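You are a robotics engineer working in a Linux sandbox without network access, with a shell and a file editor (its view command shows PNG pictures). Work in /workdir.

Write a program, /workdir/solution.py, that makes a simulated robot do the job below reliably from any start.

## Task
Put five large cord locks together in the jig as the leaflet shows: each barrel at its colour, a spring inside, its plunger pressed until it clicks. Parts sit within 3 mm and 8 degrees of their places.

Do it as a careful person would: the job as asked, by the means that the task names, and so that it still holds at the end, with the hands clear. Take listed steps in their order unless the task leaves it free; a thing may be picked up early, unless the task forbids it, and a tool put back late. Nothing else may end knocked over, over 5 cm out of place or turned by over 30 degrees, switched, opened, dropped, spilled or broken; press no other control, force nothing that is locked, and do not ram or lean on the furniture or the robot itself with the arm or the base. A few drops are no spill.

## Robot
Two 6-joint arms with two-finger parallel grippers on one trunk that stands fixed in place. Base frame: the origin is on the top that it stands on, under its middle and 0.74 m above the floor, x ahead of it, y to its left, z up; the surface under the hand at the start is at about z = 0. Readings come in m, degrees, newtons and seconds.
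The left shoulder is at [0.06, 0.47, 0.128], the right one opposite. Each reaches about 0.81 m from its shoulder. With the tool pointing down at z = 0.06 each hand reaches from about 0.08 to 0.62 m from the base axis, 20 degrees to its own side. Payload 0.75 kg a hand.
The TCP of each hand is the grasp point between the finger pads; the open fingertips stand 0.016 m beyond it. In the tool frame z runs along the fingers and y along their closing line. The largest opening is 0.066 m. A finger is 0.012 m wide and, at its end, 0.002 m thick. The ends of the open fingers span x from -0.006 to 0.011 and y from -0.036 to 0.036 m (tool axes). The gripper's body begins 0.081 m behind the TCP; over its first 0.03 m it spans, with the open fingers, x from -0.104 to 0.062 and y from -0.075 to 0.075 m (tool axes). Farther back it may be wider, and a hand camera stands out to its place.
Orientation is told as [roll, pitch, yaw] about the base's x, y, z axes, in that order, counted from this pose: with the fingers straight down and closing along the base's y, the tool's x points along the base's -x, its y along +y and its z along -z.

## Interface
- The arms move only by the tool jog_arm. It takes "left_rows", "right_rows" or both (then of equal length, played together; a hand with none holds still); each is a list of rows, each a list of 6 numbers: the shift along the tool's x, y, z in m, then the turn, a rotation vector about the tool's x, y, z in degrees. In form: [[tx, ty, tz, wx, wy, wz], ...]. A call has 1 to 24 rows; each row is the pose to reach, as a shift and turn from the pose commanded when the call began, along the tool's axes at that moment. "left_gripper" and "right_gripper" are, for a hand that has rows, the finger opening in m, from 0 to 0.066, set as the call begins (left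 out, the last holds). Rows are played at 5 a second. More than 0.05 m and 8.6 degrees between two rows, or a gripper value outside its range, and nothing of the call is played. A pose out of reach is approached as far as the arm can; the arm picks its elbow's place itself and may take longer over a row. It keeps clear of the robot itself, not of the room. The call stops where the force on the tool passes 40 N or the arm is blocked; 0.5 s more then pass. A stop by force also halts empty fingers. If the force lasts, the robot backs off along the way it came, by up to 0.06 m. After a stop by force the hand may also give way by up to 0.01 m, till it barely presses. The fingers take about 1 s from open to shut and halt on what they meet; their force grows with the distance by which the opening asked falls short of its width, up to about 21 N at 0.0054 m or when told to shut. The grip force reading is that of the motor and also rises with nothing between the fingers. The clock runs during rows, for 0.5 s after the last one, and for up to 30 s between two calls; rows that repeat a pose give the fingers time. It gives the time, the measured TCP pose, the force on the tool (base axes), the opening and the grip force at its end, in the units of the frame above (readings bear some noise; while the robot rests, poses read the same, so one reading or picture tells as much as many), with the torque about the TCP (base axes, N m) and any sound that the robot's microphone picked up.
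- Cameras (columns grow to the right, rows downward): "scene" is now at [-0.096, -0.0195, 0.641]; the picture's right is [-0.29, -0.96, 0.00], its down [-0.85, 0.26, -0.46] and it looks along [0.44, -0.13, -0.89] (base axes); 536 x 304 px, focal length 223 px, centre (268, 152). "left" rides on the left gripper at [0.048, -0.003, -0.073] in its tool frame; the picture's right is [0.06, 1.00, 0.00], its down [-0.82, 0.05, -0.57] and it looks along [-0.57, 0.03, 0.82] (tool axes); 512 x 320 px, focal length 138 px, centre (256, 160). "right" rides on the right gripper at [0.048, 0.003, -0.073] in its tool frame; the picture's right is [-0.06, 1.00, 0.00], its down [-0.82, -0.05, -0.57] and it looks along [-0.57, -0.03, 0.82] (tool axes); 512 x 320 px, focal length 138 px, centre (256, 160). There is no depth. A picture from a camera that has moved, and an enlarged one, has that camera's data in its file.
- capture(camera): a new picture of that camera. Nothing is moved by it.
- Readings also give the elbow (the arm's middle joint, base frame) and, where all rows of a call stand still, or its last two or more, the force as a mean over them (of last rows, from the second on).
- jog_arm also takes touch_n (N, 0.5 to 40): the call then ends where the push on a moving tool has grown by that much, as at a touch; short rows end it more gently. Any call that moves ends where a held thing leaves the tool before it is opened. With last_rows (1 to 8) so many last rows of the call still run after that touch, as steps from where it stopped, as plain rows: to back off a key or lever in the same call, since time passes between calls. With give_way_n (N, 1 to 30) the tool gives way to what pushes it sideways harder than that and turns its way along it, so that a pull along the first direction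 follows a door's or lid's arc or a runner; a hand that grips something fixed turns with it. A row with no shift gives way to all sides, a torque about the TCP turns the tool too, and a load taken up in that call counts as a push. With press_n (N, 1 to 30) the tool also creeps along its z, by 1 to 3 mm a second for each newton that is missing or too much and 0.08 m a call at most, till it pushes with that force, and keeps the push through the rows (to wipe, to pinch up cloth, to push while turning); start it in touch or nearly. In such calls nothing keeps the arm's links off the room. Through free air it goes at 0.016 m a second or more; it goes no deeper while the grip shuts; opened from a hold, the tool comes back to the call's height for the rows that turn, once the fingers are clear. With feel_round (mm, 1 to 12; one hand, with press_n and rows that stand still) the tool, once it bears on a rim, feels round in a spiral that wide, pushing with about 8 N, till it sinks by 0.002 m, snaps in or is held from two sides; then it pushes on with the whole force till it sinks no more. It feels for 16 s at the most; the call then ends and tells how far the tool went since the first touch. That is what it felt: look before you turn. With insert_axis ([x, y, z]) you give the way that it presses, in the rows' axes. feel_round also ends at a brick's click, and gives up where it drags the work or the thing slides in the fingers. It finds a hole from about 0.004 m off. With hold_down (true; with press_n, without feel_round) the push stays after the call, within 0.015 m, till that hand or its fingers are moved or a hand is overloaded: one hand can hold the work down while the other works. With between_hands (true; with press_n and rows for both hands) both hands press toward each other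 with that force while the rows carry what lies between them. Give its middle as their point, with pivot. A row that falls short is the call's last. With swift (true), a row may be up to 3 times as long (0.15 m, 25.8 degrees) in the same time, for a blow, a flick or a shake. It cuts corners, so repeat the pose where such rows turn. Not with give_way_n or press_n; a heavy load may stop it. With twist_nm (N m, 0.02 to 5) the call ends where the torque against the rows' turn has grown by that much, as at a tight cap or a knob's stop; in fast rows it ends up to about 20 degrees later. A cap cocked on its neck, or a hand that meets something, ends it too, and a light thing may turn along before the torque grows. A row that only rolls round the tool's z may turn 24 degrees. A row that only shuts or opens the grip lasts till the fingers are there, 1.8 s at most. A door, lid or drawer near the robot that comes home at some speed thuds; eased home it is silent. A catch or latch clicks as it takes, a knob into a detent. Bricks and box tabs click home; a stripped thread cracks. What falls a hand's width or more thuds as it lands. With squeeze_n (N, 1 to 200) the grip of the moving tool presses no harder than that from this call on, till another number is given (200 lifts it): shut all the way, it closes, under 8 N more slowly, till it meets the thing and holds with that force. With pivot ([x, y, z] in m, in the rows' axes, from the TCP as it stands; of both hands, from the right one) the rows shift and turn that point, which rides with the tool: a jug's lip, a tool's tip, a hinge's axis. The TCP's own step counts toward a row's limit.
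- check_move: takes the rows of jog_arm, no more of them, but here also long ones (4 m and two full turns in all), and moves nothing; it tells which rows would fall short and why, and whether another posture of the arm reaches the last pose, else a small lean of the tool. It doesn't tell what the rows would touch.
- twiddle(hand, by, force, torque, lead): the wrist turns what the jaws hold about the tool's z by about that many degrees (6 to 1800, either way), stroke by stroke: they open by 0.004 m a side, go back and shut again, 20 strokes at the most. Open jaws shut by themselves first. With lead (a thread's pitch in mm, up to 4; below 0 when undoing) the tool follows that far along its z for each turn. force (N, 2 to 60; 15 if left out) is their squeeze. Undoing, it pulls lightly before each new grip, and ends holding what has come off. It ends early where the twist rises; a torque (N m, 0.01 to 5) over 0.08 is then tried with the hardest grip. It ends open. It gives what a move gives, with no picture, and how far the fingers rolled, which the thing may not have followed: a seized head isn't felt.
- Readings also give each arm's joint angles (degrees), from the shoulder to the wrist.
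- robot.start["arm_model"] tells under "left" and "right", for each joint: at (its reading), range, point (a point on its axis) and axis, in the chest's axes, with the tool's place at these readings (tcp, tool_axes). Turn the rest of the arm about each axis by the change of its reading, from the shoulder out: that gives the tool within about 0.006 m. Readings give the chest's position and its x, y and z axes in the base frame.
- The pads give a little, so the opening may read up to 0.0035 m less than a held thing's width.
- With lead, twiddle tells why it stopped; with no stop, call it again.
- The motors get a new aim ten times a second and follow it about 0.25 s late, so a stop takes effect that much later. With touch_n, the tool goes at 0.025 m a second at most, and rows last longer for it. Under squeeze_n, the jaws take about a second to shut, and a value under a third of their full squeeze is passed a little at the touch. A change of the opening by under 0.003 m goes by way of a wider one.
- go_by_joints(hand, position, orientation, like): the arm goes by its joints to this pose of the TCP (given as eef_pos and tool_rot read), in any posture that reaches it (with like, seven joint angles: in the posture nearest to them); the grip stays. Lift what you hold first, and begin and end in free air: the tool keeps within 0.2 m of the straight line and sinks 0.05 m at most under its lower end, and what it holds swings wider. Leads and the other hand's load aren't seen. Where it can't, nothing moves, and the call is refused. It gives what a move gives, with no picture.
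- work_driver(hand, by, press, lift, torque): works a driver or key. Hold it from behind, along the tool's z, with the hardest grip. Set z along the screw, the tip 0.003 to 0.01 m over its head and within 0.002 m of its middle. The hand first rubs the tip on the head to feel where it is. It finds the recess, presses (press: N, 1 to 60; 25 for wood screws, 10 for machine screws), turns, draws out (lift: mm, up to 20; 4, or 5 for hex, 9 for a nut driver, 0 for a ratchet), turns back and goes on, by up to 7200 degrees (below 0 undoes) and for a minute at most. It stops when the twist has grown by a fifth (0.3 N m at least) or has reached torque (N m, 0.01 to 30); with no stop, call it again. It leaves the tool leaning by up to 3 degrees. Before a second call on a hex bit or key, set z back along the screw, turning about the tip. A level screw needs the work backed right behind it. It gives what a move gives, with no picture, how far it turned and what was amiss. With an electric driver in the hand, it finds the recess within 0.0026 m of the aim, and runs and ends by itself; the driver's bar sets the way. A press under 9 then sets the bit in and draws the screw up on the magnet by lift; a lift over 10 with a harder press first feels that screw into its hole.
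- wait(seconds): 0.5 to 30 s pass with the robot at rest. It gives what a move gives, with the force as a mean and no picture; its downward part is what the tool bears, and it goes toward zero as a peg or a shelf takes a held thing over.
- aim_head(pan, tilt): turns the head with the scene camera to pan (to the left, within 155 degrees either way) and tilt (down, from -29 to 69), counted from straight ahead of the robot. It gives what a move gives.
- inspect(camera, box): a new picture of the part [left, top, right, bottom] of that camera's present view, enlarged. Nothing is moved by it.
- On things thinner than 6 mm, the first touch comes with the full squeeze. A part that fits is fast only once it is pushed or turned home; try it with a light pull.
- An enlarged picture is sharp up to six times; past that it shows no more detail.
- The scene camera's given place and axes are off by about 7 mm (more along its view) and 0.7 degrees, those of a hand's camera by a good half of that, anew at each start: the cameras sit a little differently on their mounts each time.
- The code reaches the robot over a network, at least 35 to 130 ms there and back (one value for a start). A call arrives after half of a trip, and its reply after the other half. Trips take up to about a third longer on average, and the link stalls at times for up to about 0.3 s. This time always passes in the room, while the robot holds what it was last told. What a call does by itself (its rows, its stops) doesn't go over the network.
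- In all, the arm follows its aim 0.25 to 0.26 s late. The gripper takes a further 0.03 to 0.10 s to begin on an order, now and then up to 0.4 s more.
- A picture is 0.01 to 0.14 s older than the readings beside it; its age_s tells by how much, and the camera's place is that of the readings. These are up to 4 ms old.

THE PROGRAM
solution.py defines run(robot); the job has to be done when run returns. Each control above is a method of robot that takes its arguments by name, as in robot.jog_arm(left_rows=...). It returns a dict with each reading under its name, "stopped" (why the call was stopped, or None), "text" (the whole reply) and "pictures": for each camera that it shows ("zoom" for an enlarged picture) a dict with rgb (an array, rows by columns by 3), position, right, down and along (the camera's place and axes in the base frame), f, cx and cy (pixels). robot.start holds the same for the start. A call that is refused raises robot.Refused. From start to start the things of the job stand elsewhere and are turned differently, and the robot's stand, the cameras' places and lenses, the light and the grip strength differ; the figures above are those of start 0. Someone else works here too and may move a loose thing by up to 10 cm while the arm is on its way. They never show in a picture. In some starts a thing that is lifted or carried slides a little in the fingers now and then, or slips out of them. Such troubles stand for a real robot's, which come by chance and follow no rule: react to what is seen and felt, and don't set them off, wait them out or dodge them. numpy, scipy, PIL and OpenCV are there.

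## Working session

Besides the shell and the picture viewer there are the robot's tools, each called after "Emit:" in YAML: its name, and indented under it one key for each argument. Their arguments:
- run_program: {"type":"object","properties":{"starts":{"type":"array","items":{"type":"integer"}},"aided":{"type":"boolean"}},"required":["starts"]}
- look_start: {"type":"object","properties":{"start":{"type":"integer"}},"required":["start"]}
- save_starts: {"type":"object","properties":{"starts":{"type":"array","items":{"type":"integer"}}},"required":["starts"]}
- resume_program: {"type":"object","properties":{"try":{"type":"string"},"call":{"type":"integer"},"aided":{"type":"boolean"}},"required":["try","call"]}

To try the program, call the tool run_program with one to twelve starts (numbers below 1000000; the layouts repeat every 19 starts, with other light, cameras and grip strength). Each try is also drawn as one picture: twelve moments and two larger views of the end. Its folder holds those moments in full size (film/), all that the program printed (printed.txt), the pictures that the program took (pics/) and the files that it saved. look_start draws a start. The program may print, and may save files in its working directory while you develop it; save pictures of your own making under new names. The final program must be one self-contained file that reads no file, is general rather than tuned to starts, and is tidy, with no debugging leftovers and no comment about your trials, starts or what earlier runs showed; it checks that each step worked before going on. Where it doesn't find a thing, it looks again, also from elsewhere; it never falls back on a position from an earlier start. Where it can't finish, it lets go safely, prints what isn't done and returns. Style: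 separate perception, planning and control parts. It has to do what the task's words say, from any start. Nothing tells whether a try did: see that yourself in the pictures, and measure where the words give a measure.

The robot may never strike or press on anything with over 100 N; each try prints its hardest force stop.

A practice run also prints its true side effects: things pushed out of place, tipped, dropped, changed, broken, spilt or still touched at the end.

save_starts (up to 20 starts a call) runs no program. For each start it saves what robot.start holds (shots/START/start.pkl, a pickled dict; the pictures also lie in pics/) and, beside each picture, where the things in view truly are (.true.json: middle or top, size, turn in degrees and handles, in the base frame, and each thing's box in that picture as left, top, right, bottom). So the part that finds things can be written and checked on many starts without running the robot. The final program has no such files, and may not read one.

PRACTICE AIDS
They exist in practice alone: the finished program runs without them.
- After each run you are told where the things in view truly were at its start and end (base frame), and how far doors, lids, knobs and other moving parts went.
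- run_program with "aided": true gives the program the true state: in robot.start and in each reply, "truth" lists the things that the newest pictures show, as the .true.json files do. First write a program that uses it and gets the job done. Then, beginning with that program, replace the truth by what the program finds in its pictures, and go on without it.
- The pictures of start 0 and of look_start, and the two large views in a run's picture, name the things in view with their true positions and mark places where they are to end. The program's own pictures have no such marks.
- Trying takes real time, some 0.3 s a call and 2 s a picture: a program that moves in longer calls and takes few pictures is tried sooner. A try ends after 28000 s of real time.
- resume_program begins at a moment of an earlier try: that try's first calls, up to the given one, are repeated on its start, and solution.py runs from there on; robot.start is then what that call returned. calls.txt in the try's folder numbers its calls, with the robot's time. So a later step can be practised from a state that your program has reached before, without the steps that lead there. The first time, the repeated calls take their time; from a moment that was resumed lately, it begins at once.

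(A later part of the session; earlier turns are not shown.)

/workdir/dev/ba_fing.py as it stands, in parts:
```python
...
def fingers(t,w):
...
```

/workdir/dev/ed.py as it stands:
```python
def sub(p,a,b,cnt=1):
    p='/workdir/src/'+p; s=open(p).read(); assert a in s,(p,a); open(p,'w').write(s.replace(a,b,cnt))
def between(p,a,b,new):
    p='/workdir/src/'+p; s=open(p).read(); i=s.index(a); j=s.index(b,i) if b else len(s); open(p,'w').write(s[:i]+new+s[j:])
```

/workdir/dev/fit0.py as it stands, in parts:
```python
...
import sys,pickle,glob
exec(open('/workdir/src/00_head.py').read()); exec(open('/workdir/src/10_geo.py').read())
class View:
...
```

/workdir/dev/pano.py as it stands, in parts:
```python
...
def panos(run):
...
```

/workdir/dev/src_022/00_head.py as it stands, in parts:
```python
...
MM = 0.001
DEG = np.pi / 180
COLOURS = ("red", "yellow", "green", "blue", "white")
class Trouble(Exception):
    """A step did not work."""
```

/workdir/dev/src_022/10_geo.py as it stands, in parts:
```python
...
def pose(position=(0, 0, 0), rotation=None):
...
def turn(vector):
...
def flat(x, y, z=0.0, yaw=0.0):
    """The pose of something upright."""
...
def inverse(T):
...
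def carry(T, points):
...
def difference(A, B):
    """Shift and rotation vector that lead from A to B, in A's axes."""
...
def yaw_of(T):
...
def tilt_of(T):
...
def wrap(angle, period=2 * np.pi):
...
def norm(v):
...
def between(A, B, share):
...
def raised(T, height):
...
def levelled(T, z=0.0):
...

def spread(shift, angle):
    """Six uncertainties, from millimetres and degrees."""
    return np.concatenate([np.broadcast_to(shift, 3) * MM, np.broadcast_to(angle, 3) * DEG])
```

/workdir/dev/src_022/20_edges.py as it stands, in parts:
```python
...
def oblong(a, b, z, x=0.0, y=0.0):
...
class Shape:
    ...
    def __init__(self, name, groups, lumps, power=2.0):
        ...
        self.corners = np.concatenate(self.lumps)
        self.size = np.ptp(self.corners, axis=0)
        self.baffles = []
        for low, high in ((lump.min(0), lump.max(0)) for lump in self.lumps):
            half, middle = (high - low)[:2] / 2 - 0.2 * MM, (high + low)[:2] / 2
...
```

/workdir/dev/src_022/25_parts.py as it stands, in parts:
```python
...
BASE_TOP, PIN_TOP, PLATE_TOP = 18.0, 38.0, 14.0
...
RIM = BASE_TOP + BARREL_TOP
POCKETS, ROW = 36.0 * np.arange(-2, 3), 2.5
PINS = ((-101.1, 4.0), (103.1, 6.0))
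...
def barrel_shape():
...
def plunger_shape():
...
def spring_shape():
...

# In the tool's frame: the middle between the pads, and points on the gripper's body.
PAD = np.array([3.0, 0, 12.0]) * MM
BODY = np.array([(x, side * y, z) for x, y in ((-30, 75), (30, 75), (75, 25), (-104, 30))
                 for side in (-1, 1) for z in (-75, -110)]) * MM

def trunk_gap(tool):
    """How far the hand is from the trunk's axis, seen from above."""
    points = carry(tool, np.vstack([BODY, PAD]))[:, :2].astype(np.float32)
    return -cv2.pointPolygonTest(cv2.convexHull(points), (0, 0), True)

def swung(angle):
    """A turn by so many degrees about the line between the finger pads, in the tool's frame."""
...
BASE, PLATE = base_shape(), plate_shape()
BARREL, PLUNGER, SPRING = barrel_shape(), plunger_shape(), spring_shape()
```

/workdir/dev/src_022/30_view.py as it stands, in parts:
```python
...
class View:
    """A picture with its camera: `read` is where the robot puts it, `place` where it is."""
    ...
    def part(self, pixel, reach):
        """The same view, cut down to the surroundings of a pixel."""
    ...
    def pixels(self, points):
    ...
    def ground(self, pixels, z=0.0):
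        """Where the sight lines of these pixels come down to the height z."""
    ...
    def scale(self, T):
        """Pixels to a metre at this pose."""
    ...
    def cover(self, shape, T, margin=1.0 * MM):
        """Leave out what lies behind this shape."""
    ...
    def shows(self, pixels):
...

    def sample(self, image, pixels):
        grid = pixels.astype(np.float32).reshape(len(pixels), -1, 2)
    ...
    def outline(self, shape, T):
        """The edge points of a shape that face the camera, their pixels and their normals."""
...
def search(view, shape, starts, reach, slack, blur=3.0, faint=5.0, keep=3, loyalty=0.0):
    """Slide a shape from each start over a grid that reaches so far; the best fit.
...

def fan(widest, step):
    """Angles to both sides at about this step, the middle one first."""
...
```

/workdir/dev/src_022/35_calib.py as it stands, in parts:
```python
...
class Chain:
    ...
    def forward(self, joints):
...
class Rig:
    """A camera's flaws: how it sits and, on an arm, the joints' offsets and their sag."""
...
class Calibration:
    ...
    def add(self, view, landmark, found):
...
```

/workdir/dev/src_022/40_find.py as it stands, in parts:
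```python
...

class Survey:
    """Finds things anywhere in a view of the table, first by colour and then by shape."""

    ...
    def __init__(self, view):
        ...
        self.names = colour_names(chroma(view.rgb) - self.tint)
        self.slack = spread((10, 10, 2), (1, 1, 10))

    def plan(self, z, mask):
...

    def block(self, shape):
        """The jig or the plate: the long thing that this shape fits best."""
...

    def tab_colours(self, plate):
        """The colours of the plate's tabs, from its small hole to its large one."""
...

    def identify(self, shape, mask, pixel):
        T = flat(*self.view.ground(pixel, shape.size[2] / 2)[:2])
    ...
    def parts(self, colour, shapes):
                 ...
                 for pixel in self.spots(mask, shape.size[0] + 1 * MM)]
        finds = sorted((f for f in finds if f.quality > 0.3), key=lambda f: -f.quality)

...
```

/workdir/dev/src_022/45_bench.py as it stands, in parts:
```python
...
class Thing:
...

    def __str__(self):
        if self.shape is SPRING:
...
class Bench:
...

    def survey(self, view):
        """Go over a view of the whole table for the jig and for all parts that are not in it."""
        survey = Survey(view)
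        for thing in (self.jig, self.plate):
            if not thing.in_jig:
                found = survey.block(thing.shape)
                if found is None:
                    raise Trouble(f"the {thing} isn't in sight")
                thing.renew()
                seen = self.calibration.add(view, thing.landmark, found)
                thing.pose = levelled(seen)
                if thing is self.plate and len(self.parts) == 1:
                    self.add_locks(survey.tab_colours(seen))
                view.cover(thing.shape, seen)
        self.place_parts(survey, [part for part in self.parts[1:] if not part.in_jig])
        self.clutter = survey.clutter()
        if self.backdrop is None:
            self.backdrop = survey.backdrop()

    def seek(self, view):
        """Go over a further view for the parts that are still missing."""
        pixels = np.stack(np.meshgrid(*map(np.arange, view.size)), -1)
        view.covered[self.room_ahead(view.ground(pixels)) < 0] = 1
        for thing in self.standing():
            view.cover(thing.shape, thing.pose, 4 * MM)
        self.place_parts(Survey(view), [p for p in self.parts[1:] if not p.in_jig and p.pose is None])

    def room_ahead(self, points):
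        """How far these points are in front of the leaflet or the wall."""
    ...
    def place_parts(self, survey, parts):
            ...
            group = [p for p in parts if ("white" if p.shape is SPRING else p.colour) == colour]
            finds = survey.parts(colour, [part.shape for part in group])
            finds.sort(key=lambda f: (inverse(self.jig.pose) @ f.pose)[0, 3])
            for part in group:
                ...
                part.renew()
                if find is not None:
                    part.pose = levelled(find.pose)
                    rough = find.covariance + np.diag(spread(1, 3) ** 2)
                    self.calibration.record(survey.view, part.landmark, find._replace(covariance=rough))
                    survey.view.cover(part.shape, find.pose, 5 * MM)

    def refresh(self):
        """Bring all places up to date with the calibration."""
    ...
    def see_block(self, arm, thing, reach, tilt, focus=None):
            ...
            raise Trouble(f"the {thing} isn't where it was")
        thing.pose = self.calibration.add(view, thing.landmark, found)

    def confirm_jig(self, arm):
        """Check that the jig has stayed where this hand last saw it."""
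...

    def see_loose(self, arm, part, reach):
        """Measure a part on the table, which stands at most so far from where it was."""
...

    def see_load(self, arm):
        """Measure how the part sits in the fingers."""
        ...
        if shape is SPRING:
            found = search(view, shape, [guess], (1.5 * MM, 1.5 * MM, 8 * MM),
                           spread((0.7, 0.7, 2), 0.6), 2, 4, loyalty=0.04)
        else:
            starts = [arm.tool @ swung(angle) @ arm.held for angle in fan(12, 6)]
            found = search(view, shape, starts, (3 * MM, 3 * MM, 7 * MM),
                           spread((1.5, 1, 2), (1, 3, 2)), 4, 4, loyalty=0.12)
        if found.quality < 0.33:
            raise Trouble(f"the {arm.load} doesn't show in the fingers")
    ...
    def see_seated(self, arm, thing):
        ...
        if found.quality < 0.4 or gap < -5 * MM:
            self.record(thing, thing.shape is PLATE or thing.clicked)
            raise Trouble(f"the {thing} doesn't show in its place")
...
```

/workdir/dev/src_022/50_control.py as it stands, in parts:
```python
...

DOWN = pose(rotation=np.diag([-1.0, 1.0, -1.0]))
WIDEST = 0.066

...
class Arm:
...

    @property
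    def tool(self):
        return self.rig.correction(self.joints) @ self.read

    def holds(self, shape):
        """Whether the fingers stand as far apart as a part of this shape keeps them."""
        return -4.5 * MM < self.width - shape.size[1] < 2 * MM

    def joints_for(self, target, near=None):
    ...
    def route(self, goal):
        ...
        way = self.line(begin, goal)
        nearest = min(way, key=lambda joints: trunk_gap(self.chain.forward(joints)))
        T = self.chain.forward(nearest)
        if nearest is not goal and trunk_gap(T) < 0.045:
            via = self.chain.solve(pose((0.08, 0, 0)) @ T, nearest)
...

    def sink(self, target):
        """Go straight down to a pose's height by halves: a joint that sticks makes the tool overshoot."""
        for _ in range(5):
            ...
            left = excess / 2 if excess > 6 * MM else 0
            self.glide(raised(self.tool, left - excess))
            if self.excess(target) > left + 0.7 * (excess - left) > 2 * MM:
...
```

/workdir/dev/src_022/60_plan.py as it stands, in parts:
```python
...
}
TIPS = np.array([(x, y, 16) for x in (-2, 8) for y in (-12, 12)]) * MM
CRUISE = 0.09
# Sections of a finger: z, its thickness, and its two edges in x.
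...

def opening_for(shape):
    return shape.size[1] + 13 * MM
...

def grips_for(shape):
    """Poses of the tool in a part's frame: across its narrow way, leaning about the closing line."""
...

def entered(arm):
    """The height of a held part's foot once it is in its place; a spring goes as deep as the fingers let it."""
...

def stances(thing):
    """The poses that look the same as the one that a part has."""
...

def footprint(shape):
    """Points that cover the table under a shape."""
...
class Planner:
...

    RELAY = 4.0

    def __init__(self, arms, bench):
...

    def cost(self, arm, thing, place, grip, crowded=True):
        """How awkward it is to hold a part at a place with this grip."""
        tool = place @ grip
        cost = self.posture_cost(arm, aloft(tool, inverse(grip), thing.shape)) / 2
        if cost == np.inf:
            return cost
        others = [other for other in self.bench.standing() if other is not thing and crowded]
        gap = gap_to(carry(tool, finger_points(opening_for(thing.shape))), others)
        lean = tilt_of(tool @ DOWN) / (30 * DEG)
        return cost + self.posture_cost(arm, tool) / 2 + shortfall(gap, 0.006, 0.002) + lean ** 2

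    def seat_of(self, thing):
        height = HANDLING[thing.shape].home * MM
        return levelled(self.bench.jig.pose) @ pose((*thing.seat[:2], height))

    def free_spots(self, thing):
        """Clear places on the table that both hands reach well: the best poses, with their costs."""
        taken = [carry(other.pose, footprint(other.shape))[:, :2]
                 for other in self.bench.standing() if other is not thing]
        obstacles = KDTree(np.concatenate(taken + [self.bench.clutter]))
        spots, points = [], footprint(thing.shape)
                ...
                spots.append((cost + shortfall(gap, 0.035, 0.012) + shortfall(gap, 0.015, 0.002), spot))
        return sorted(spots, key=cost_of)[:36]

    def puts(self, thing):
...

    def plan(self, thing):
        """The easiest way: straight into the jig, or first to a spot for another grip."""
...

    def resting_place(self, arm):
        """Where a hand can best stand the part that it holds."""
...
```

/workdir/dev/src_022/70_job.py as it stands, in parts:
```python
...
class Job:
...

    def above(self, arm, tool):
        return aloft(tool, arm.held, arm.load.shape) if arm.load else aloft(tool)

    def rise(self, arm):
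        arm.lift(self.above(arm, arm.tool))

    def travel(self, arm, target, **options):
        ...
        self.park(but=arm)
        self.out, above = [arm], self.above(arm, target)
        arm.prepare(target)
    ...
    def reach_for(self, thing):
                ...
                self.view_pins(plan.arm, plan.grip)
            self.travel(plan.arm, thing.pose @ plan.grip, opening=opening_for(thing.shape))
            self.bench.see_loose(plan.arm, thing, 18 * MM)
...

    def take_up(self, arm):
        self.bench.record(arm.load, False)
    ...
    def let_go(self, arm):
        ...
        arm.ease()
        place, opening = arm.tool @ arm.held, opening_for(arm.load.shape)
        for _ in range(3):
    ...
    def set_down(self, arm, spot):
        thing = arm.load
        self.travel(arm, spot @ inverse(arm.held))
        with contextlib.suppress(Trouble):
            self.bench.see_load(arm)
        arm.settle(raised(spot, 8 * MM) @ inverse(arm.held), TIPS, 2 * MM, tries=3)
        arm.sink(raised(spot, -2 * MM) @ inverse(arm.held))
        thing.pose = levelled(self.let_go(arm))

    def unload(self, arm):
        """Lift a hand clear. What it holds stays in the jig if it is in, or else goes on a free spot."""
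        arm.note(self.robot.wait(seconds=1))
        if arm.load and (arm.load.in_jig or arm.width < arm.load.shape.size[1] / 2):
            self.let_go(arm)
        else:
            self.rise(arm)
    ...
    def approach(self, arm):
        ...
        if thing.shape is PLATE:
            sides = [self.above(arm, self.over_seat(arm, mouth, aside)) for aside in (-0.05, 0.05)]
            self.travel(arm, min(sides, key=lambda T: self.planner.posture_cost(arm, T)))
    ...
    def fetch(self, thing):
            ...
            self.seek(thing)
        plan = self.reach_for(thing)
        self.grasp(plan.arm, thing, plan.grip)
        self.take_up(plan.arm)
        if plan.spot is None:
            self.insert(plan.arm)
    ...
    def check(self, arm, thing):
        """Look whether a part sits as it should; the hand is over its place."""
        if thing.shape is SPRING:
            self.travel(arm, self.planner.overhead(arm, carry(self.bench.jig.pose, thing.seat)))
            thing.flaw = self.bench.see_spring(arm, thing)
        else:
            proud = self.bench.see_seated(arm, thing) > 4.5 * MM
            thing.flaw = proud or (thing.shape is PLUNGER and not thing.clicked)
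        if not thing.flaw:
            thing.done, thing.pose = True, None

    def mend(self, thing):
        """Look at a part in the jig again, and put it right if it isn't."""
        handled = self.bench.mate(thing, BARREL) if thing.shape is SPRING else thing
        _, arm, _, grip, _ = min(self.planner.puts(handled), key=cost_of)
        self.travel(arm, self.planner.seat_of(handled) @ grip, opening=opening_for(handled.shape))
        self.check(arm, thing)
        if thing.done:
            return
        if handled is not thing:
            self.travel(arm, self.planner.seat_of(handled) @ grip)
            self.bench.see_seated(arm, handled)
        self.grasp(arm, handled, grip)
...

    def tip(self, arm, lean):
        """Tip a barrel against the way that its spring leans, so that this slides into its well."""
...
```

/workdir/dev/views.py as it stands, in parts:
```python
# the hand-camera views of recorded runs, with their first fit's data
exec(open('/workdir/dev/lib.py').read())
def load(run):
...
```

View /workdir/dev/m.png

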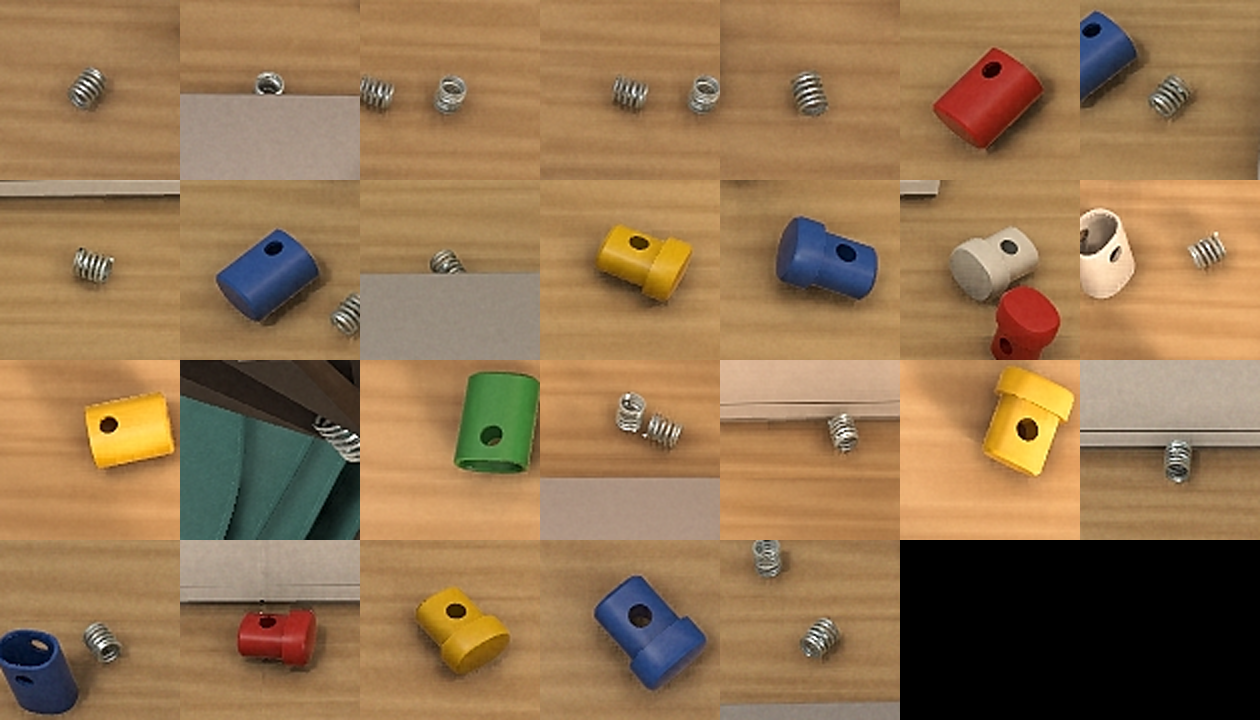

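```bash
cd /workdir; cat > dev/e1.py <<'E'
exec(open('/workdir/dev/ed.py').read())
sub('10_geo.py','''def spread(shift, angle):
    """Six uncertainties, from millimetres and degrees."""
    return np.concatenate([np.broadcast_to(shift, 3) * MM, np.broadcast_to(angle, 3) * DEG])
''','''def stands(T):
    """Whether something with this pose is upright on the table."""
    return tilt_of(T) < 8 * DEG and T[2, 3] < 8 * MM


def settled(T):
    return levelled(T) if stands(T) else T


def turned(T, angles, about=(0, 0, 0)):
    """The pose turned by each of these degrees about the vertical through one of its points."""
    pivot = carry(T, about)
    return [flat(*pivot, angle * DEG) @ pose(-pivot) @ T for angle in angles]


def fan(widest, step):
    """Angles to both sides at about this step, the middle one first."""
    return np.array(sorted(np.linspace(-widest, widest, 2 * int(np.ceil(widest / step)) + 1), key=abs))


def spread(shift, angle):
    """Six uncertainties, from millimetres and degrees."""
    return np.concatenate([np.broadcast_to(shift, 3) * MM, np.broadcast_to(angle, 3) * DEG])


def in_axes(T, slack):
    """The same uncertainties along and about the axes of a pose."""
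    return (slack.reshape(2, 3) @ T[:3, :3] ** 2).ravel()
''')
between('30_view.py','def fan(widest',None,'')
sub('20_edges.py','''        self.size = np.ptp(self.corners, axis=0)
''','''        self.size = np.ptp(self.corners, axis=0)
        self.middle = self.size * (0, 0, 0.5)
''')
sub('25_parts.py','''BARREL, PLUNGER, SPRING = barrel_shape(), plunger_shape(), spring_shape()
''','''BARREL, PLUNGER, SPRING = barrel_shape(), plunger_shape(), spring_shape()


def lying(shape):
    """The pose of a small part that has fallen on its wide side."""
    R = turn(((83 if shape is PLUNGER else 90) * DEG, 0, 0))
    return pose((0, shape.middle[2], -(shape.corners @ R[2]).min()), R)


def twins(shape, T):
    """The poses in which a part looks the same as in this one."""
    poses = turned(np.eye(4), range(0, 360, {PLATE: 360, SPRING: 30}.get(shape, 180)))
    flips = [np.eye(4)] + [pose(2 * shape.middle) @ DOWN] * (shape is SPRING)
    return [T @ P @ flip for flip in flips for P in poses]
''')
sub('50_control.py','''DOWN = pose(rotation=np.diag([-1.0, 1.0, -1.0]))
''','')
sub('25_parts.py','''# In the tool's frame: the middle''','''DOWN = pose(rotation=np.diag([-1.0, 1.0, -1.0]))
# In the tool's frame: the middle''')

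sub('40_find.py','''class Survey:
''','''def headings(shape, T, step):
    """A pose on the table, turned to every heading in which the part looks different."""
    widest = (0 if shape is SPRING else 90 - step / 2) if stands(T) else 180
    return turned(T, fan(widest, step), shape.middle)


class Survey:
''')
between('40_find.py','''    def block(self, shape):''','''    def tab_colours''','''    def places(self, shape):
        """The likeliest places of the grey jig or of the dark plate."""
        cell, (*half, top) = self.CELL, shape.lumps[0].max(0)
        light = self.view.tone.mean(2)
        dark = light < 0.85 * np.median(self.view.sample(light, self.view.pixels(TABLE)))
        other = self.plan(top, dark if shape is PLATE else self.names >= 0)
        offsets, peaks = np.stack(np.meshgrid(*[np.arange(-36, 37) * cell] * 2), -1), []
        for yaw in np.arange(0, 180, 4) * DEG:
            outside = (abs(offsets @ turn((0, 0, yaw))[:2, :2]) - half).max(-1)
            inner, rim = outside < 0, (outside > cell) & (outside < 4 * cell)
            score = cv2.filter2D(other, -1, (inner / inner.sum() - rim / rim.sum()).astype(np.float32))
            best = (score == cv2.dilate(score, disc(15))) & (score > 0.2)
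            for row, column in np.argwhere(best[12:-12, 30:-30]) + (12, 30):
                peaks.append((score[row, column], flat(*self.GRID[row, column], 0, yaw)))
        places = []
        for _, T in sorted(peaks, key=lambda peak: -peak[0]):
            if all(norm(T[:2, 3] - P[:2, 3]) > 0.03 for P in places):
                places.append(T)
        return places[:5]

    def block(self, shape, last=None, fallen=False):
        """The jig or the plate, with a leaning to its last place; a fallen one may rest on something."""
        def find(T):
            starts = turned(T, fan(3, 1))
            found = search(self.view, shape, starts, (0.014, 0.014, 0), spread(10, (1, 1, 3)), keep=2)
            if fallen:
                starts = [raised(S, 0.02) @ pose(rotation=turn((roll * DEG, 0, 0)))
                          for S in turned(T, fan(4, 2)) for roll in fan(45, 15)]
                perched = search(self.view, shape, starts, (0.024, 0.024, 0.018), spread(10, 5), keep=4)
                found = max(found, perched, key=lambda f: f.quality + 0.03 * (f is found))
            return found
        fits = [find(T) for place in self.places(shape) for T in turned(place, (0, 180))]
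        stay = None if last is None else find(last)
        fits = [f for f in fits + [stay] if f and f.quality > 0.38 and self.view.shows_most(f)]
        return max(fits, key=lambda f: f.quality + 0.1 * (f is stay), default=None)

''')
sub('30_view.py','''    def sample(self, image''','''    def shows_most(self, found):
        return self.shows(self.outline(found.shape, found.pose)[1]).mean() > 0.7

    def sample(self, image''')
between('40_find.py','''    def identify(self''','''        finds = sorted((f''','''    def identify(self, shape, rest, mask, pixel):
        T = flat(*self.view.ground(pixel, carry(rest, shape.middle)[2])[:2]) @ rest
        view = self.view.part(pixel, 45 * MM * self.view.scale(T))
        slack = in_axes(rest, spread((10, 10, 2), (1, 1, 10)))
        found = search(view, shape, headings(shape, T, 15), (7 * MM, 7 * MM, 0), slack, blur=1.5)
        quality = found.quality * filling(self.view, shape, found.pose, mask)
        return found._replace(quality=quality * (1 if stands(rest) else 0.9))

    def parts(self, colour, shapes, fallen):
        """The best way to account for these shapes among the patches of one colour."""
        mask = ((self.names == COLOURS.index(colour)) & (self.view.covered == 0)).astype(np.float32)
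        finds = [self.identify(shape, rest, mask, pixel) for shape in set(shapes)
                 for rest in [np.eye(4)] + [lying(shape)] * fallen
                 for pixel in self.spots(mask, shape.size[0] + 1 * MM)]
''')
sub('40_find.py','''        self.slack = spread((10, 10, 2), (1, 1, 10))
''','')
E
python3 dev/e1.py; tail -5 src/30_view.py | cat -A | tail -4
cat > dev/t19.py <<'E'
# offline: block search and part identification on recorded panoramas
exec(open('/workdir/dev/pano.py').read())
def one(run,k,fallen):
    c,p,tr=panos(run)[k]; v=View(p,Rig()); S=Survey(v); t0=time.time(); out=[]
    for shape,name in ((BASE,'jig base'),(PLATE,'nest plate')):
        f=S.block(shape); t=[t for t in tr if t['name']==name][0]
        e=norm(f.pose[:2,3]-t['centre'][:2])/MM; out.append('%s %.0f %.0f q%.2f'%(name[:4],e,wrap(yaw_of(f.pose)/DEG-t['yaw'],360),f.quality))
        if shape is BASE: b=f
        else: pl=f; out.append('rank %d'%np.argmin([norm(T[:2,3]-t['centre'][:2]) for T in S.places(PLATE)]))
    v.cover(BASE,b.pose); v.cover(PLATE,pl.pose); bad=[]; n=0
    off=b.pose[:2,3]-[t for t in tr if t['name']=='jig base'][0]['centre'][:2]
    for col in COLOURS:
        shapes=[BARREL,PLUNGER]+[SPRING]*5*(col=='white'); F=S.parts(col,shapes,fallen); n+=len(F)
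        for f in F:
            m=carry(f.pose,f.shape.middle); t=min(tr,key=lambda t:norm(m[:2]-off-t['centre'][:2])); d=norm(m[:2]-off-t['centre'][:2])/MM
            if d>22 or f.shape.name not in t['name'] or stands(f.pose)!=(t['tilt']<20 or t['tilt']>160): bad.append((col,f.shape.name,'up' if stands(f.pose) else 'lie',round(f.quality,2),t['name'][-10:],round(d)))
            elif not stands(f.pose):
                y=wrap(yaw_of(f.pose)/DEG-t['yaw'],180); out.append('%s:%.2f/%.0f'%(f.shape.name[:2],f.quality,y))
    print(run,*out,n,bad,'%.0fs'%(time.time()-t0),flush=True)
if __name__=='__main__':
    for r in sys.argv[3:]: one(r,int(sys.argv[1]),int(sys.argv[2]))
E
(python3 dev/t19.py -1 1 023_start0 023_start1 023_start8 023_start13; python3 dev/t19.py 0 1 $(ls runs | grep -E '^022')) 2>&1
```

```text
    stay = fit(view, shape, starts[0], slack, blurs[1:], faint=faint)$
    return max(fits + [stay], key=lambda f: f.quality + loyalty * (f is stay))$
$
$
023_start0 jig  2 -0 q0.79 nest 3 -0 q0.92 rank 0 sp:0.47/-8 sp:0.41/-6 sp:0.40/-2 15 [('white', 'plunger', 'up', np.float64(0.71), 'ck plunger', 60)] 34s
023_start1 jig  3 1 q0.74 nest 4 1 q0.93 rank 0 ba:0.54/3 pl:0.68/1 pl:0.61/0 ba:0.48/2 pl:0.66/-0 sp:0.47/16 15 [('white', 'spring', 'up', np.float64(0.35), 'oil spring', 3), ('white', 'spring', 'up', np.float64(0.34), 'ock barrel', 26)] 29s
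023_start8 jig  19 -0 q0.79 nest 18 0 q0.87 rank 0 ba:0.64/-0 pl:0.58/0 ba:0.60/-1 sp:0.48/-1 sp:0.37/-2 13 [('white', 'plunger', 'up', np.float64(0.8), 'ck plunger', 74)] 34s
023_start13 jig  4 1 q0.72 nest 5 1 q0.91 rank 0 pl:0.55/4 pl:0.71/0 pl:0.56/1 sp:0.40/2 14 [('white', 'spring', 'up', np.float64(0.56), 'oil spring', 9), ('white', 'spring', 'up', np.float64(0.37), 'oil spring', 7)] 33s
022_start57 jig  5 -0 q0.74 nest 3 -0 q0.88 rank 0 15 [] 32s
022_start58 jig  10 -0 q0.72 nest 9 -0 q0.91 rank 0 15 [] 31s
022_start59 jig  4 1 q0.77 nest 2 1 q0.92 rank 0 15 [] 29s
022_start60 jig  13 -1 q0.70 nest 12 -0 q0.88 rank 0 15 [('red', 'barrel', 'lie', np.float64(0.62), 'ock barrel', 10), ('white', 'plunger', 'up', np.float64(0.72), 'ck plunger', 49)] 31s
022_start61 jig  6 0 q0.76 nest 5 0 q0.90 rank 0 15 [('white', 'plunger', 'up', np.float64(0.7), 'oil spring', 45)] 30s
022_start62 jig  6 1 q0.75 nest 4 1 q0.84 rank 0 15 [] 29s
022_start63 jig  9 0 q0.73 nest 8 1 q0.90 rank 0 15 [('red', 'barrel', 'lie', np.float64(0.65), 'ock barrel', 7)] 30s
022_start64 jig  8 -0 q0.74 nest 9 -0 q0.87 rank 0 15 [('white', 'plunger', 'up', np.float64(0.7), 'ck plunger', 84)] 38s
022_start65 jig  7 -0 q0.75 nest 6 0 q0.85 rank 0 15 [('white', 'plunger', 'up', np.float64(0.77), 'ck plunger', 76)] 34s
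022_start66 jig  9 -0 q0.78 nest 8 -0 q0.84 rank 0 15 [('white', 'plunger', 'up', np.float64(0.8), 'ck plunger', 95)] 34s
022_start67 jig  9 1 q0.71 nest 9 0 q0.86 rank 0 15 [] 35s
022_start68 jig  13 -0 q0.75 nest 13 0 q0.89 rank 0 15 [] 32s
```

```bash
cd /workdir; cat > dev/e2.py <<'E'
exec(open('/workdir/dev/ed.py').read())
between('45_bench.py','''    def survey(self, view):''','''    def seek(self''','''    def survey(self, view):
        """Go over a view of the whole table for the jig and for all parts that are not in it."""
        survey, seen = Survey(view), {}
        for thing in (self.jig, self.plate):
            if not thing.in_jig:
                found = survey.block(thing.shape, thing.pose, thing.may_have_fallen)
                if found is None:
                    raise Trouble(f"the {thing} isn't in sight")
                thing.renew()
                seen[thing] = self.take_in(view, thing, found)
                thing.pose = settled(seen[thing]) if thing.may_have_fallen else levelled(seen[thing])
        if len(self.parts) == 1:
            self.add_locks(survey.tab_colours(seen[self.plate]))
        for thing, T in seen.items():
            view.cover(thing.shape, T)
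        self.place_parts(survey, [part for part in self.parts[1:] if not part.in_jig])
        self.clutter = survey.clutter()
        if self.backdrop is None:
            self.backdrop = survey.backdrop()

    def take_in(self, view, thing, found):
        """The pose of a thing that has been found; one that stands also serves the calibration."""
        if thing.may_have_fallen and not stands(found.pose):
            thing.renew()
            return found.pose
        return self.calibration.add(view, thing.landmark, found)

''')
sub('45_bench.py','''    def __str__(self):''','''    @property
    def may_have_fallen(self):
        return self.tries > 1

    def __str__(self):''')
sub('45_bench.py','''            finds = survey.parts(colour, [part.shape for part in group])
''','''            fallen = any(part.may_have_fallen for part in group)
            finds = survey.parts(colour, [part.shape for part in group], fallen)
''')
sub('45_bench.py','''                if find is not None:
                    part.pose = levelled(find.pose)
                    rough = find.covariance + np.diag(spread(1, 3) ** 2)
                    self.calibration.record(survey.view, part.landmark, find._replace(covariance=rough))
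                    survey.view.cover(part.shape, find.pose, 5 * MM)
''','''                if find is not None:
                    part.pose = settled(find.pose)
                    survey.view.cover(part.shape, find.pose, 5 * MM)
                if find is not None and stands(find.pose):
                    rough = find.covariance + np.diag(spread(1, 3) ** 2)
                    self.calibration.record(survey.view, part.landmark, find._replace(covariance=rough))
''')
E
python3 dev/e2.py
cat > dev/t20.py <<'E'
# first close looks: upright against lying
exec(open('/workdir/dev/views.py').read())
SH={s.name:s for s in (BARREL,PLUNGER,SPRING)}
rows=[]
for run in sys.argv[1:]:
    start,calls,fits,notes=load(run)
    for f in fits:
        if f['name'] in SH and f['reach'][0]>0.01 and f['q']>0.4:
            sh=SH[f['name']]; v=view_of(calls,f); T=levelled(f['starts'][0]); t0=time.time(); q=[]
            for rest in (np.eye(4),lying(sh)):
                slack=in_axes(rest,spread((10,10,1.5),(0.6,0.6,1 if sh is SPRING and stands(rest) else 8)))
                q.append(search(v,sh,headings(sh,T@rest,6 if stands(rest) else 10),f['reach'],slack,4,4).quality)
            rows.append((sh.name,q[0],q[1],time.time()-t0,run,f['call']))
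for n in SH:
    R=sorted((r for r in rows if r[0]==n),key=lambda r:r[1]-r[2]); print(n,len(R),'t %.1f'%np.mean([r[3] for r in R]),'lie max %.2f'%max(r[2] for r in R),[('%.2f %.2f'%r[1:3],r[4][-2:],r[5]) for r in R[:5]])
E
python3 dev/t20.py $(ls runs | grep -E '^022' | head -6) & python3 dev/t20.py $(ls runs | grep -E '^022' | tail -6); wait
```

```text
barrel 26 t 0.8 lie max 0.38 [('0.75 0.33', '58', 191), ('0.72 0.29', '61', 400), ('0.82 0.38', '57', 147), ('0.77 0.31', '59', 159), ('0.82 0.35', '60', 128)]
plunger 27 t 0.8 lie max 0.27 [('0.69 0.24', '57', 394), ('0.72 0.25', '57', 426), ('0.74 0.24', '57', 367), ('0.75 0.25', '59', 502), ('0.80 0.25', '59', 474)]
spring 25 t 0.5 lie max 0.48 [('0.62 0.46', '57', 264), ('0.77 0.44', '61', 646), ('0.72 0.38', '61', 678), ('0.74 0.40', '59', 369), ('0.75 0.41', '58', 300)]
barrel 32 t 0.8 lie max 0.34 [('0.67 0.28', '65', 293), ('0.76 0.34', '67', 170), ('0.72 0.29', '68', 150), ('0.75 0.32', '68', 93), ('0.74 0.30', '68', 178)]
plunger 38 t 0.8 lie max 0.29 [('0.63 0.22', '66', 448), ('0.74 0.24', '64', 556), ('0.73 0.22', '66', 755), ('0.74 0.22', '66', 714), ('0.81 0.29', '67', 463)]
spring 30 t 0.5 lie max 0.58 [('0.66 0.48', '67', 318), ('0.77 0.58', '67', 348), ('0.69 0.45', '66', 392), ('0.66 0.40', '65', 443), ('0.73 0.41', '64', 419)]
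```

```bash
cd /workdir; cat > dev/e3.py <<'E'
exec(open('/workdir/dev/ed.py').read())
between('45_bench.py','''    def survey(self, view):''','''    def seek(self''','''    def survey(self, view):
        """Go over a view of the whole table for the jig and for all parts that are not in it."""
        survey = Survey(view)
        blocks = [thing for thing in (self.jig, self.plate) if not thing.in_jig]
        for thing in blocks:
            found = survey.block(thing.shape, thing.pose, thing.may_have_fallen)
            if found is None:
                raise Trouble(f"the {thing} isn't in sight")
            thing.renew()
            self.take_in(view, thing, found)
        if len(self.parts) == 1:
            self.add_locks(survey.tab_colours(self.plate.pose))
        for thing in blocks:
            view.cover(thing.shape, thing.pose)
        self.place_parts(survey, [part for part in self.parts[1:] if not part.in_jig])
        self.refresh()
        self.clutter = survey.clutter()
        if self.backdrop is None:
            self.backdrop = survey.backdrop()

    def take_in(self, view, thing, found):
        """Note where a thing has been found; if it stands on the table, that serves the calibration."""
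        if thing.tries and not stands(found.pose):
            thing.renew()
            thing.pose = found.pose
        else:
            thing.pose = self.calibration.add(view, thing.landmark, found)

''')
sub('45_bench.py','part.pose = settled(find.pose)','part.pose = find.pose')
sub('45_bench.py','''        thing.pose = self.calibration.add(view, thing.landmark, found)

    def confirm_jig''','''        self.take_in(view, thing, found)

    def confirm_jig''')
between('45_bench.py','''    def see_loose(self''','''    def see_load(self''','''    def see_loose(self, arm, part, afresh):
        """Measure a part that is not in the jig; seen afresh, it may be well off, turned or lying."""
        shape, reach = part.shape, (18 if afresh else 4) * MM
        if shape is PLATE:
            return self.see_block(arm, part, reach, 5 if part.may_have_fallen else 1)
        view = self.look(arm, carry(part.pose, shape.corners), reach + 4 * MM)
        foot, finds = flat(*carry(part.pose, shape.middle)[:2], 0, yaw_of(part.pose)), []
        for T in (foot, foot @ lying(shape)) if afresh else (part.pose,):
            starts = headings(shape, T, 6)[:None if afresh else 5]
            slack = in_axes(T, spread((10, 10, 1.5), (0.6, 0.6, 8 if len(starts) > 1 else 1)))
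            finds.append(search(view, shape, starts, (reach, reach, 0), slack, 4, 4))
        found = max(finds, key=lambda f: f.quality)
        if found.quality < 0.4:
            raise Trouble(f"the {part} isn't where it was")
        self.take_in(view, part, found)

    def plate_on_pins(self):
        """Whether the plate, which has not been put there, has come down over the jig's pins."""
        ends = oblong(0.1, 0, 0)
        gaps = carry(inverse(self.jig.pose @ pose(self.plate.seat)) @ self.plate.pose, ends) - ends
        return norm(gaps[:, :2]).max() < 4 * MM and gaps[:, 2].max() < (PIN_TOP - BASE_TOP - 3) * MM

''')
sub('45_bench.py','''            found = search(view, shape, [guess], (1.5 * MM, 1.5 * MM, 8 * MM),
                           spread((0.7, 0.7, 2), 0.6), 2, 4, loyalty=0.04)
        else:
            starts = [arm.tool @ swung(angle) @ arm.held for angle in fan(12, 6)]
            found = search(view, shape, starts, (3 * MM, 3 * MM, 7 * MM),
                           spread((1.5, 1, 2), (1, 3, 2)), 4, 4, loyalty=0.12)
''','''            found = search(view, shape, [guess], (1.5 * MM, 1.5 * MM, 8 * MM),
                           in_axes(arm.held, spread((0.7, 0.7, 2), 0.6)), 2, 4, loyalty=0.04)
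        else:
            starts = [arm.tool @ swung(angle) @ arm.held for angle in fan(12, 6)]
            found = search(view, shape, starts, (3 * MM, 3 * MM, 7 * MM),
                           in_axes(arm.held, spread((1.5, 1, 2), (1, 3, 2))), 4, 4, loyalty=0.12)
''')
sub('45_bench.py','self.record(thing, thing.shape is PLATE or thing.clicked)','self.record(thing, thing.clicked)')

# geometry
sub('25_parts.py','''def trunk_gap(tool):
    """How far the hand is from the trunk's axis, seen from above."""
    points = carry(tool, np.vstack([BODY, PAD]))[:, :2].astype(np.float32)
''','''def trunk_gap(tool, load=PAD):
    """How far the hand, with these points of its load, is from the trunk's axis, seen from above."""
    points = carry(tool, np.vstack([BODY, load]))[:, :2].astype(np.float32)
''')
sub('25_parts.py','''def twins(shape''','''def span_of(shape, grip):
    """How far apart a part keeps the fingers; along the plate they hold a web between two pockets."""
    if abs(grip[1, 1]) > 0.7:
        return shape.size[1]
    return WEB * MM if shape is PLATE else shape.size[0]


def twins(shape''')
sub('25_parts.py','POCKETS, ROW = 36.0 * np.arange(-2, 3), 2.5','POCKETS, ROW, WEB = 36.0 * np.arange(-2, 3), 2.5, 10.5')

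# control
sub('50_control.py','''        return -4.5 * MM < self.width - shape.size[1] < 2 * MM
''','''        return -4.5 * MM < self.width - span_of(shape, inverse(self.held)) < 2 * MM

    def outline(self):
        """Points of the fingers and of what they hold, in the tool's frame."""
        return np.vstack([TIPS, carry(self.held, self.load.shape.corners)]) if self.load else TIPS
''')
sub('50_control.py','''        nearest = min(way, key=lambda joints: trunk_gap(self.chain.forward(joints)))
        T = self.chain.forward(nearest)
        if nearest is not goal and trunk_gap(T) < 0.045:''','''        nearest = min(way, key=lambda joints: trunk_gap(self.chain.forward(joints), self.outline()))
        T = self.chain.forward(nearest)
        if nearest is not goal and trunk_gap(T, self.outline()) < 0.045:''')
sub('50_control.py','''    def sink(self, target):
        """Go straight down to a pose's height by halves: a joint that sticks makes the tool overshoot."""''','''    def sink(self, target, way=UP):
        """Come down a way to a pose's height by halves: a joint that sticks makes the tool overshoot."""''')
sub('50_control.py','self.glide(raised(self.tool, left - excess))','self.glide(pose(way / way[2] * (left - excess)) @ self.tool)')
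sub('25_parts.py','''DOWN = pose(rotation=np.diag([-1.0, 1.0, -1.0]))
# In the tool's frame: the middle between the pads, and points on the gripper's body.
PAD = np.array([3.0, 0, 12.0]) * MM
''','''UP, DOWN = np.array([0, 0, 1.0]), pose(rotation=np.diag([-1.0, 1.0, -1.0]))
# In the tool's frame: the middle between the pads, the fingers' tips and the gripper's body.
PAD = np.array([3.0, 0, 12.0]) * MM
TIPS = np.array([(x, y, 16) for x in (-2, 8) for y in (-12, 12)]) * MM
''')
sub('60_plan.py','''TIPS = np.array([(x, y, 16) for x in (-2, 8) for y in (-12, 12)]) * MM
''','')

# planning
between('60_plan.py','def opening_for','def entered','''def opening_for(shape, grip):
    return span_of(shape, grip) + 13 * MM


def hand_points(opening):
    """Points on the open fingers and on the front of the gripper's body."""
    finger = [(x, y, z) for z, thick, back, front in FINGER
              for x in (back, (back + front) / 2, front) for y in (0, thick)]
    finger, front = np.array(finger) * MM + (0, opening / 2, 0), BODY[::2]
    return np.concatenate([finger, finger * (1, -1, 1), *(front + front[:, None]) / 2])


def grip_on(shape, yaw, lean):
    """A pose of the tool in a part's frame, turned about the part's z and about the closing line."""
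    height = shape.size[2] - HANDLING[shape].depth * MM + TIPS[0, 2] - PAD[2]
    return flat(0, 0, height, yaw * DEG) @ DOWN @ swung(lean) @ pose(-PAD) @ pose(PAD) @ inverse(pose(PAD))


def grips_for(shape):
    """The grips with which a part can go into the jig: across its narrow way."""
    return [grip_on(shape, yaw, lean) for yaw in (0, 180) for lean in fan(30, 10)]


def crosswise_grips(shape, leans):
    """Grips along a part's long way, a little shallower. With a steep one it can be stood up."""
    places = [(x * MM, ROW * MM, 0) for x in (-18, 18)] if shape is PLATE else [(0, 0, 0)]
    return [pose(place) @ grip_on(shape, side * 90, side * lean) @ pose(-2 * MM * UP)
            for place in places for side in (-1, 1) for lean in leans]


''')
sub('60_plan.py','@ DOWN @ swung(lean) @ pose(-PAD) @ pose(PAD) @ inverse(pose(PAD))','@ DOWN @ pose(-PAD) @ swung(lean)')
between('60_plan.py','def stances','def footprint','''def aloft(tool, points=TIPS):
    """The pose above this one at which these points of the tool clear everything."""
    return raised(tool, max(CRUISE - carry(tool, points)[:, 2].min(), 0))


''')
sub('60_plan.py','''    RELAY = 4.0
''','''    RELAY, LYING = 4.0, 10.0
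    STEEP = (38, 45, 52)
''')
between('60_plan.py','''    def cost(self, arm, thing''','''    def seat_of''','''    def cost(self, arm, thing, place, grip, crowded=True):
        """How awkward it is to hold a part at a place with this grip."""
        tool, shape = place @ grip, thing.shape
        lean = tilt_of(tool @ DOWN) / (30 * DEG)
        high = aloft(tool, np.vstack([TIPS, carry(inverse(grip), shape.corners)]))
        cost = self.posture_cost(arm, high) / 2 if lean < 1.8 else np.inf
        if cost == np.inf:
            return cost
        others = [other for other in self.bench.standing() if other is not thing and crowded]
        gap = gap_to(carry(tool, hand_points(opening_for(shape, grip))), others)
        return (cost + self.posture_cost(arm, tool) / 2 + lean ** 2 + shortfall(gap, 0.006, 0.002)
                + shortfall(carry(tool, BODY)[:, 2].min(), 0.008, 0.003))

''')
sub('60_plan.py','''        return sorted(spots, key=cost_of)[:36]
''','''        spots = sorted(spots, key=cost_of)[:36]
        return spots + [(cost + self.LYING, spot @ lying(thing.shape))
                        for cost, spot in spots if thing.shape is not PLATE]
''')
sub('60_plan.py','''the best poses, with their costs."""''','''the best poses, with their costs.

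        A part that can't be stood up from where it lies may be laid down there again.
        """''')
between('60_plan.py','''    def plan(self, thing):''','''    def resting_place''','''    def take(self, arm, thing, grip):
        """The easiest way to pick a part up with this hand and grip."""
        return min((Plan(self.cost(arm, thing, start, grip), arm, start, grip)
                    for start in twins(thing.shape, thing.pose)), key=cost_of)

    def plan(self, thing):
        """The easiest way: straight into the jig, or first to a spot for another grip."""
        puts = self.puts(thing)
        takes = [self.take(put.arm, thing, put.grip) for put in puts]
        plans = [take._replace(cost=take.cost + put.cost if stands(thing.pose) else np.inf)
                 for take, put in zip(takes, puts)]
        if min(map(cost_of, plans)) > self.RELAY:
            plans += self.relays(thing, takes, puts)
        best = min(plans, key=cost_of)
        if best.cost == np.inf:
            raise Trouble(f"no hand can bring the {thing} to its place")
        return best

    def relays(self, thing, takes, puts):
        """Ways to bring a part to a free spot, weighed with what remains to do from there."""
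        shape, fallen = thing.shape, tilt_of(thing.pose) > 60 * DEG
        crosswise = crosswise_grips(shape, (*self.STEEP, 90) if fallen else (0,))
        takes = takes + [self.take(arm, thing, grip) for arm in self.arms for grip in crosswise]
        takes, puts = sorted(takes, key=cost_of)[:16 if fallen else 4], sorted(puts, key=cost_of)[:3]
        lifts = [Plan(0, arm, None, grip) for arm in self.arms for grip in crosswise_grips(shape, self.STEEP[::2])]
        plans = []
        for cost, spot in self.free_spots(thing):
            if fallen or stands(spot):
                cost += self.RELAY + min(step.cost + self.cost(step.arm, thing, spot, step.grip)
                                         for step in (puts if stands(spot) else lifts))
                plans += [take._replace(cost=cost + take.cost + self.cost(take.arm, thing, spot, take.grip),
                                        spot=spot) for take in takes if take.cost < np.inf]
        return plans

''')

# job
sub('70_job.py','''    def above(self, arm, tool):
        return aloft(tool, arm.held, arm.load.shape) if arm.load else aloft(tool)

''','')
sub('70_job.py','arm.lift(self.above(arm, arm.tool))','arm.lift(aloft(arm.tool, arm.outline()))')
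sub('70_job.py','[arm], self.above(arm, target)','[arm], aloft(target, arm.outline())')
sub('70_job.py','self.above(arm, self.over_seat(arm, mouth, aside))','aloft(self.over_seat(arm, mouth, aside), arm.outline())')
between('70_job.py','''            self.travel(plan.arm, thing.pose @ plan.grip''','''    def take_up''','''            self.travel(plan.arm, thing.pose @ plan.grip, opening=opening_for(thing.shape, plan.grip))
            self.bench.see_loose(plan.arm, thing, afresh=True)
            turns = [(norm(difference(plan.start, T)[3:]), T) for T in twins(thing.shape, thing.pose)]
            angle, twin = min(turns, key=cost_of)
            if angle < 20 * DEG and stands(twin) == stands(plan.start):
                thing.pose = twin
                return plan
        raise Trouble(f"it isn't clear how the {thing} is turned")

    def grasp(self, arm, thing, grip):
        """Come to rest just over a part, measure it once more, go down and shut the fingers."""
        shape = thing.shape
        way = thing.pose[:3, 2] if shape is PLATE else UP
        hover = way * (np.ptp([carry(thing.pose, shape.corners).dot(way).max(),
                               carry(thing.pose @ grip, TIPS).dot(way).min()]) + 6 * MM)
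        for _ in range(3):
            arm.settle(pose(hover) @ thing.pose @ grip, TIPS, 1.0 * MM, tries=5)
            if not thing.in_jig:
                self.bench.see_loose(arm, thing, afresh=False)
            if arm.miss(pose(hover) @ thing.pose @ grip, TIPS) < 1.5 * MM:
                break
        else:
            raise Trouble(f"the hand doesn't come to rest over the {thing}")
        arm.sink(thing.pose @ grip, way)
        arm.held = inverse(arm.tool) @ thing.pose
        arm.grip(0.0)
        if not arm.holds(shape):
            arm.grip(opening_for(shape, grip))
            raise Trouble(f"the fingers missed the {thing}")
        arm.load, arm.origin, thing.pose = thing, levelled(thing.pose) if stands(thing.pose) else None, None

''')
sub('70_job.py','opening_for(arm.load.shape)','opening_for(arm.load.shape, inverse(arm.held))')
sub('70_job.py','thing.pose = levelled(self.let_go(arm))','thing.pose = settled(self.let_go(arm))')
between('70_job.py','''        if arm.load and (arm.load.in_jig or''','''            self.let_go(arm)''','''        thing = arm.load
        lost = thing and arm.width < span_of(thing.shape, inverse(arm.held)) / 2
        if lost and thing.shape is not PLATE:
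            off = (arm.tool @ arm.held)[:2, 3] - carry(self.bench.jig.pose, thing.seat)[:2]
            self.bench.record(thing, norm(off) < 0.025)
        if lost or thing and thing.in_jig:
''')
sub('70_job.py','''        """Lift a hand clear. What it holds stays in the jig if it is in, or else goes on a free spot."""
''','''        """Lift a hand clear. What it holds stays in the jig if it is in, or else goes on a free spot.

        A small part that has slipped out over its place is looked for there first.
        """
''')
sub('70_job.py','''        plan = self.reach_for(thing)
        self.grasp''','''        plan = self.reach_for(thing)
        if thing.shape is PLATE and self.bench.plate_on_pins():
            return self.bench.record(thing, True)
        self.grasp''')
sub('70_job.py','opening=opening_for(handled.shape)','opening=opening_for(handled.shape, grip)')
between('70_job.py','''        if thing.shape is SPRING:
            self.take_up(arm)''','''    def tip(''','''        if thing.shape is SPRING:
            self.take_up(arm)
            self.tip(arm, thing.flaw)
            self.insert(arm)
        elif thing.tries % 3 == 0 and self.comes_out(arm):
            self.take_up(arm)
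            self.set_down(arm, self.planner.resting_place(arm))
            if thing.shape is PLUNGER:
                self.bench.mate(thing, SPRING).done = False
        else:
            self.bring_home(arm)

    def comes_out(self, arm):
        """Whether the held part may be taken out: not the plate, nor a plunger that latches as it moves."""
        if arm.load.shape is PLATE or arm.load.clicked:
            return False
        arm.glide(raised(arm.tool, 5 * MM), arm.LIFTING)
        return not arm.load.clicked

''')
E
python3 dev/e3.py; grep -n "stances\|finger_points\|self.above\|opening_for(" src/*.py; grep -n "^def flat" -A3 src/10_geo.py
cat > dev/t21.py <<'E'
exec(open('/workdir/dev/lib.py').read())
G={}
for f in sorted(glob.glob('/workdir/dev/src_022/[0-7]*.py')): exec(open(f).read(),G)
for s,n in ((BARREL,'BARREL'),(SPRING,'SPRING'),(PLATE,'PLATE')):
    print(abs(np.array(grips_for(s))-np.array(G['grips_for'](G[n]))).max())
for s in (BARREL,PLUNGER,SPRING):
    for g,l in zip(crosswise_grips(s,(38,45,52,90)),(38,45,52,90)*2):
        T=lying(s)@g; print(s.name,l,'lean %.0f tip %.1f body %.1f'%(tilt_of(T@DOWN)/DEG,carry(T,TIPS)[:,2].min()/MM,carry(T,BODY)[:,2].min()/MM),'| up: tip %.1f body %.1f'%(carry(g,TIPS)[:,2].min()/MM,carry(g,BODY)[:,2].min()/MM),span_of(s,g))
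E
python3 dev/t21.py
```

```text
src/60_plan.py:34:def opening_for(shape, grip):
src/60_plan.py:130:        gap = gap_to(carry(tool, hand_points(opening_for(shape, grip))), others)
src/70_job.py:97:            self.travel(plan.arm, thing.pose @ plan.grip, opening=opening_for(thing.shape, plan.grip))
src/70_job.py:124:            arm.grip(opening_for(shape, grip))
src/70_job.py:137:        place, opening = arm.tool @ arm.held, opening_for(arm.load.shape, inverse(arm.held))
src/70_job.py:301:        self.travel(arm, self.planner.seat_of(handled) @ grip, opening=opening_for(handled.shape, grip))
25:def flat(x, y, z=0.0, yaw=0.0):
26-    """The pose of something upright."""
27-    return pose((x, y, z), turn((0, 0, yaw)))
28-
2.168404344971009e-19
2.168404344971009e-19
2.168404344971009e-19
barrel 38 lean 52 tip 4.8 body -19.5 | up: tip 19.0 body 49.5 0.025968405978093724
barrel 45 lean 45 tip 5.0 body -2.7 | up: tip 18.8 body 35.7 0.025968405978093724
barrel 52 lean 38 tip 5.3 body 14.2 | up: tip 18.5 body 21.8 0.025968405978093724
barrel 90 lean 0 tip 8.0 body 99.0 | up: tip 18.7 body -48.3 0.025968405978093724
barrel 38 lean 52 tip 4.8 body 8.0 | up: tip 19.0 body 28.0 0.025968405978093724
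barrel 45 lean 45 tip 5.0 body 22.0 | up: tip 18.8 body 11.0 0.025968405978093724
barrel 52 lean 38 tip 5.3 body 35.8 | up: tip 18.5 body -5.8 0.025968405978093724
barrel 90 lean 0 tip 8.0 body 99.0 | up: tip 18.7 body -83.3 0.025968405978093724
plunger 38 lean 45 tip 5.3 body -2.5 | up: tip 18.9 body 49.4 0.025968405978093724
plunger 45 lean 38 tip 5.6 body 14.5 | up: tip 18.7 body 35.6 0.025968405978093724
plunger 52 lean 31 tip 6.0 body 31.4 | up: tip 18.4 body 21.7 0.025968405978093724
plunger 90 lean 7 tip 7.7 body 89.8 | up: tip 18.6 body -48.4 0.025968405978093724
plunger 38 lean 45 tip 5.3 body 22.3 | up: tip 18.9 body 27.9 0.025968405978093724
plunger 45 lean 38 tip 5.6 body 36.1 | up: tip 18.7 body 10.9 0.025968405978093724
plunger 52 lean 31 tip 6.0 body 49.5 | up: tip 18.4 body -5.9 0.025968405978093724
plunger 90 lean 7 tip 7.7 body 85.6 | up: tip 18.6 body -83.4 0.025968405978093724
spring 38 lean 52 tip 0.7 body -23.7 | up: tip 7.3 body 37.8 0.011659391569756011
spring 45 lean 45 tip 0.9 body -6.9 | up: tip 7.1 body 24.0 0.011659391569756011
spring 52 lean 38 tip 1.2 body 10.1 | up: tip 6.8 body 10.1 0.011659391569756011
spring 90 lean 0 tip 3.8 body 94.8 | up: tip 7.0 body -60.0 0.011659391569756011
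spring 38 lean 52 tip 0.7 body 3.9 | up: tip 7.3 body 16.3 0.011659391569756011
spring 45 lean 45 tip 0.9 body 17.9 | up: tip 7.1 body -0.7 0.011659391569756011
spring 52 lean 38 tip 1.2 body 31.6 | up: tip 6.8 body -17.5 0.011659391569756011
spring 90 lean 0 tip 3.8 body 94.8 | up: tip 7.0 body -95.0 0.011659391569756011
```

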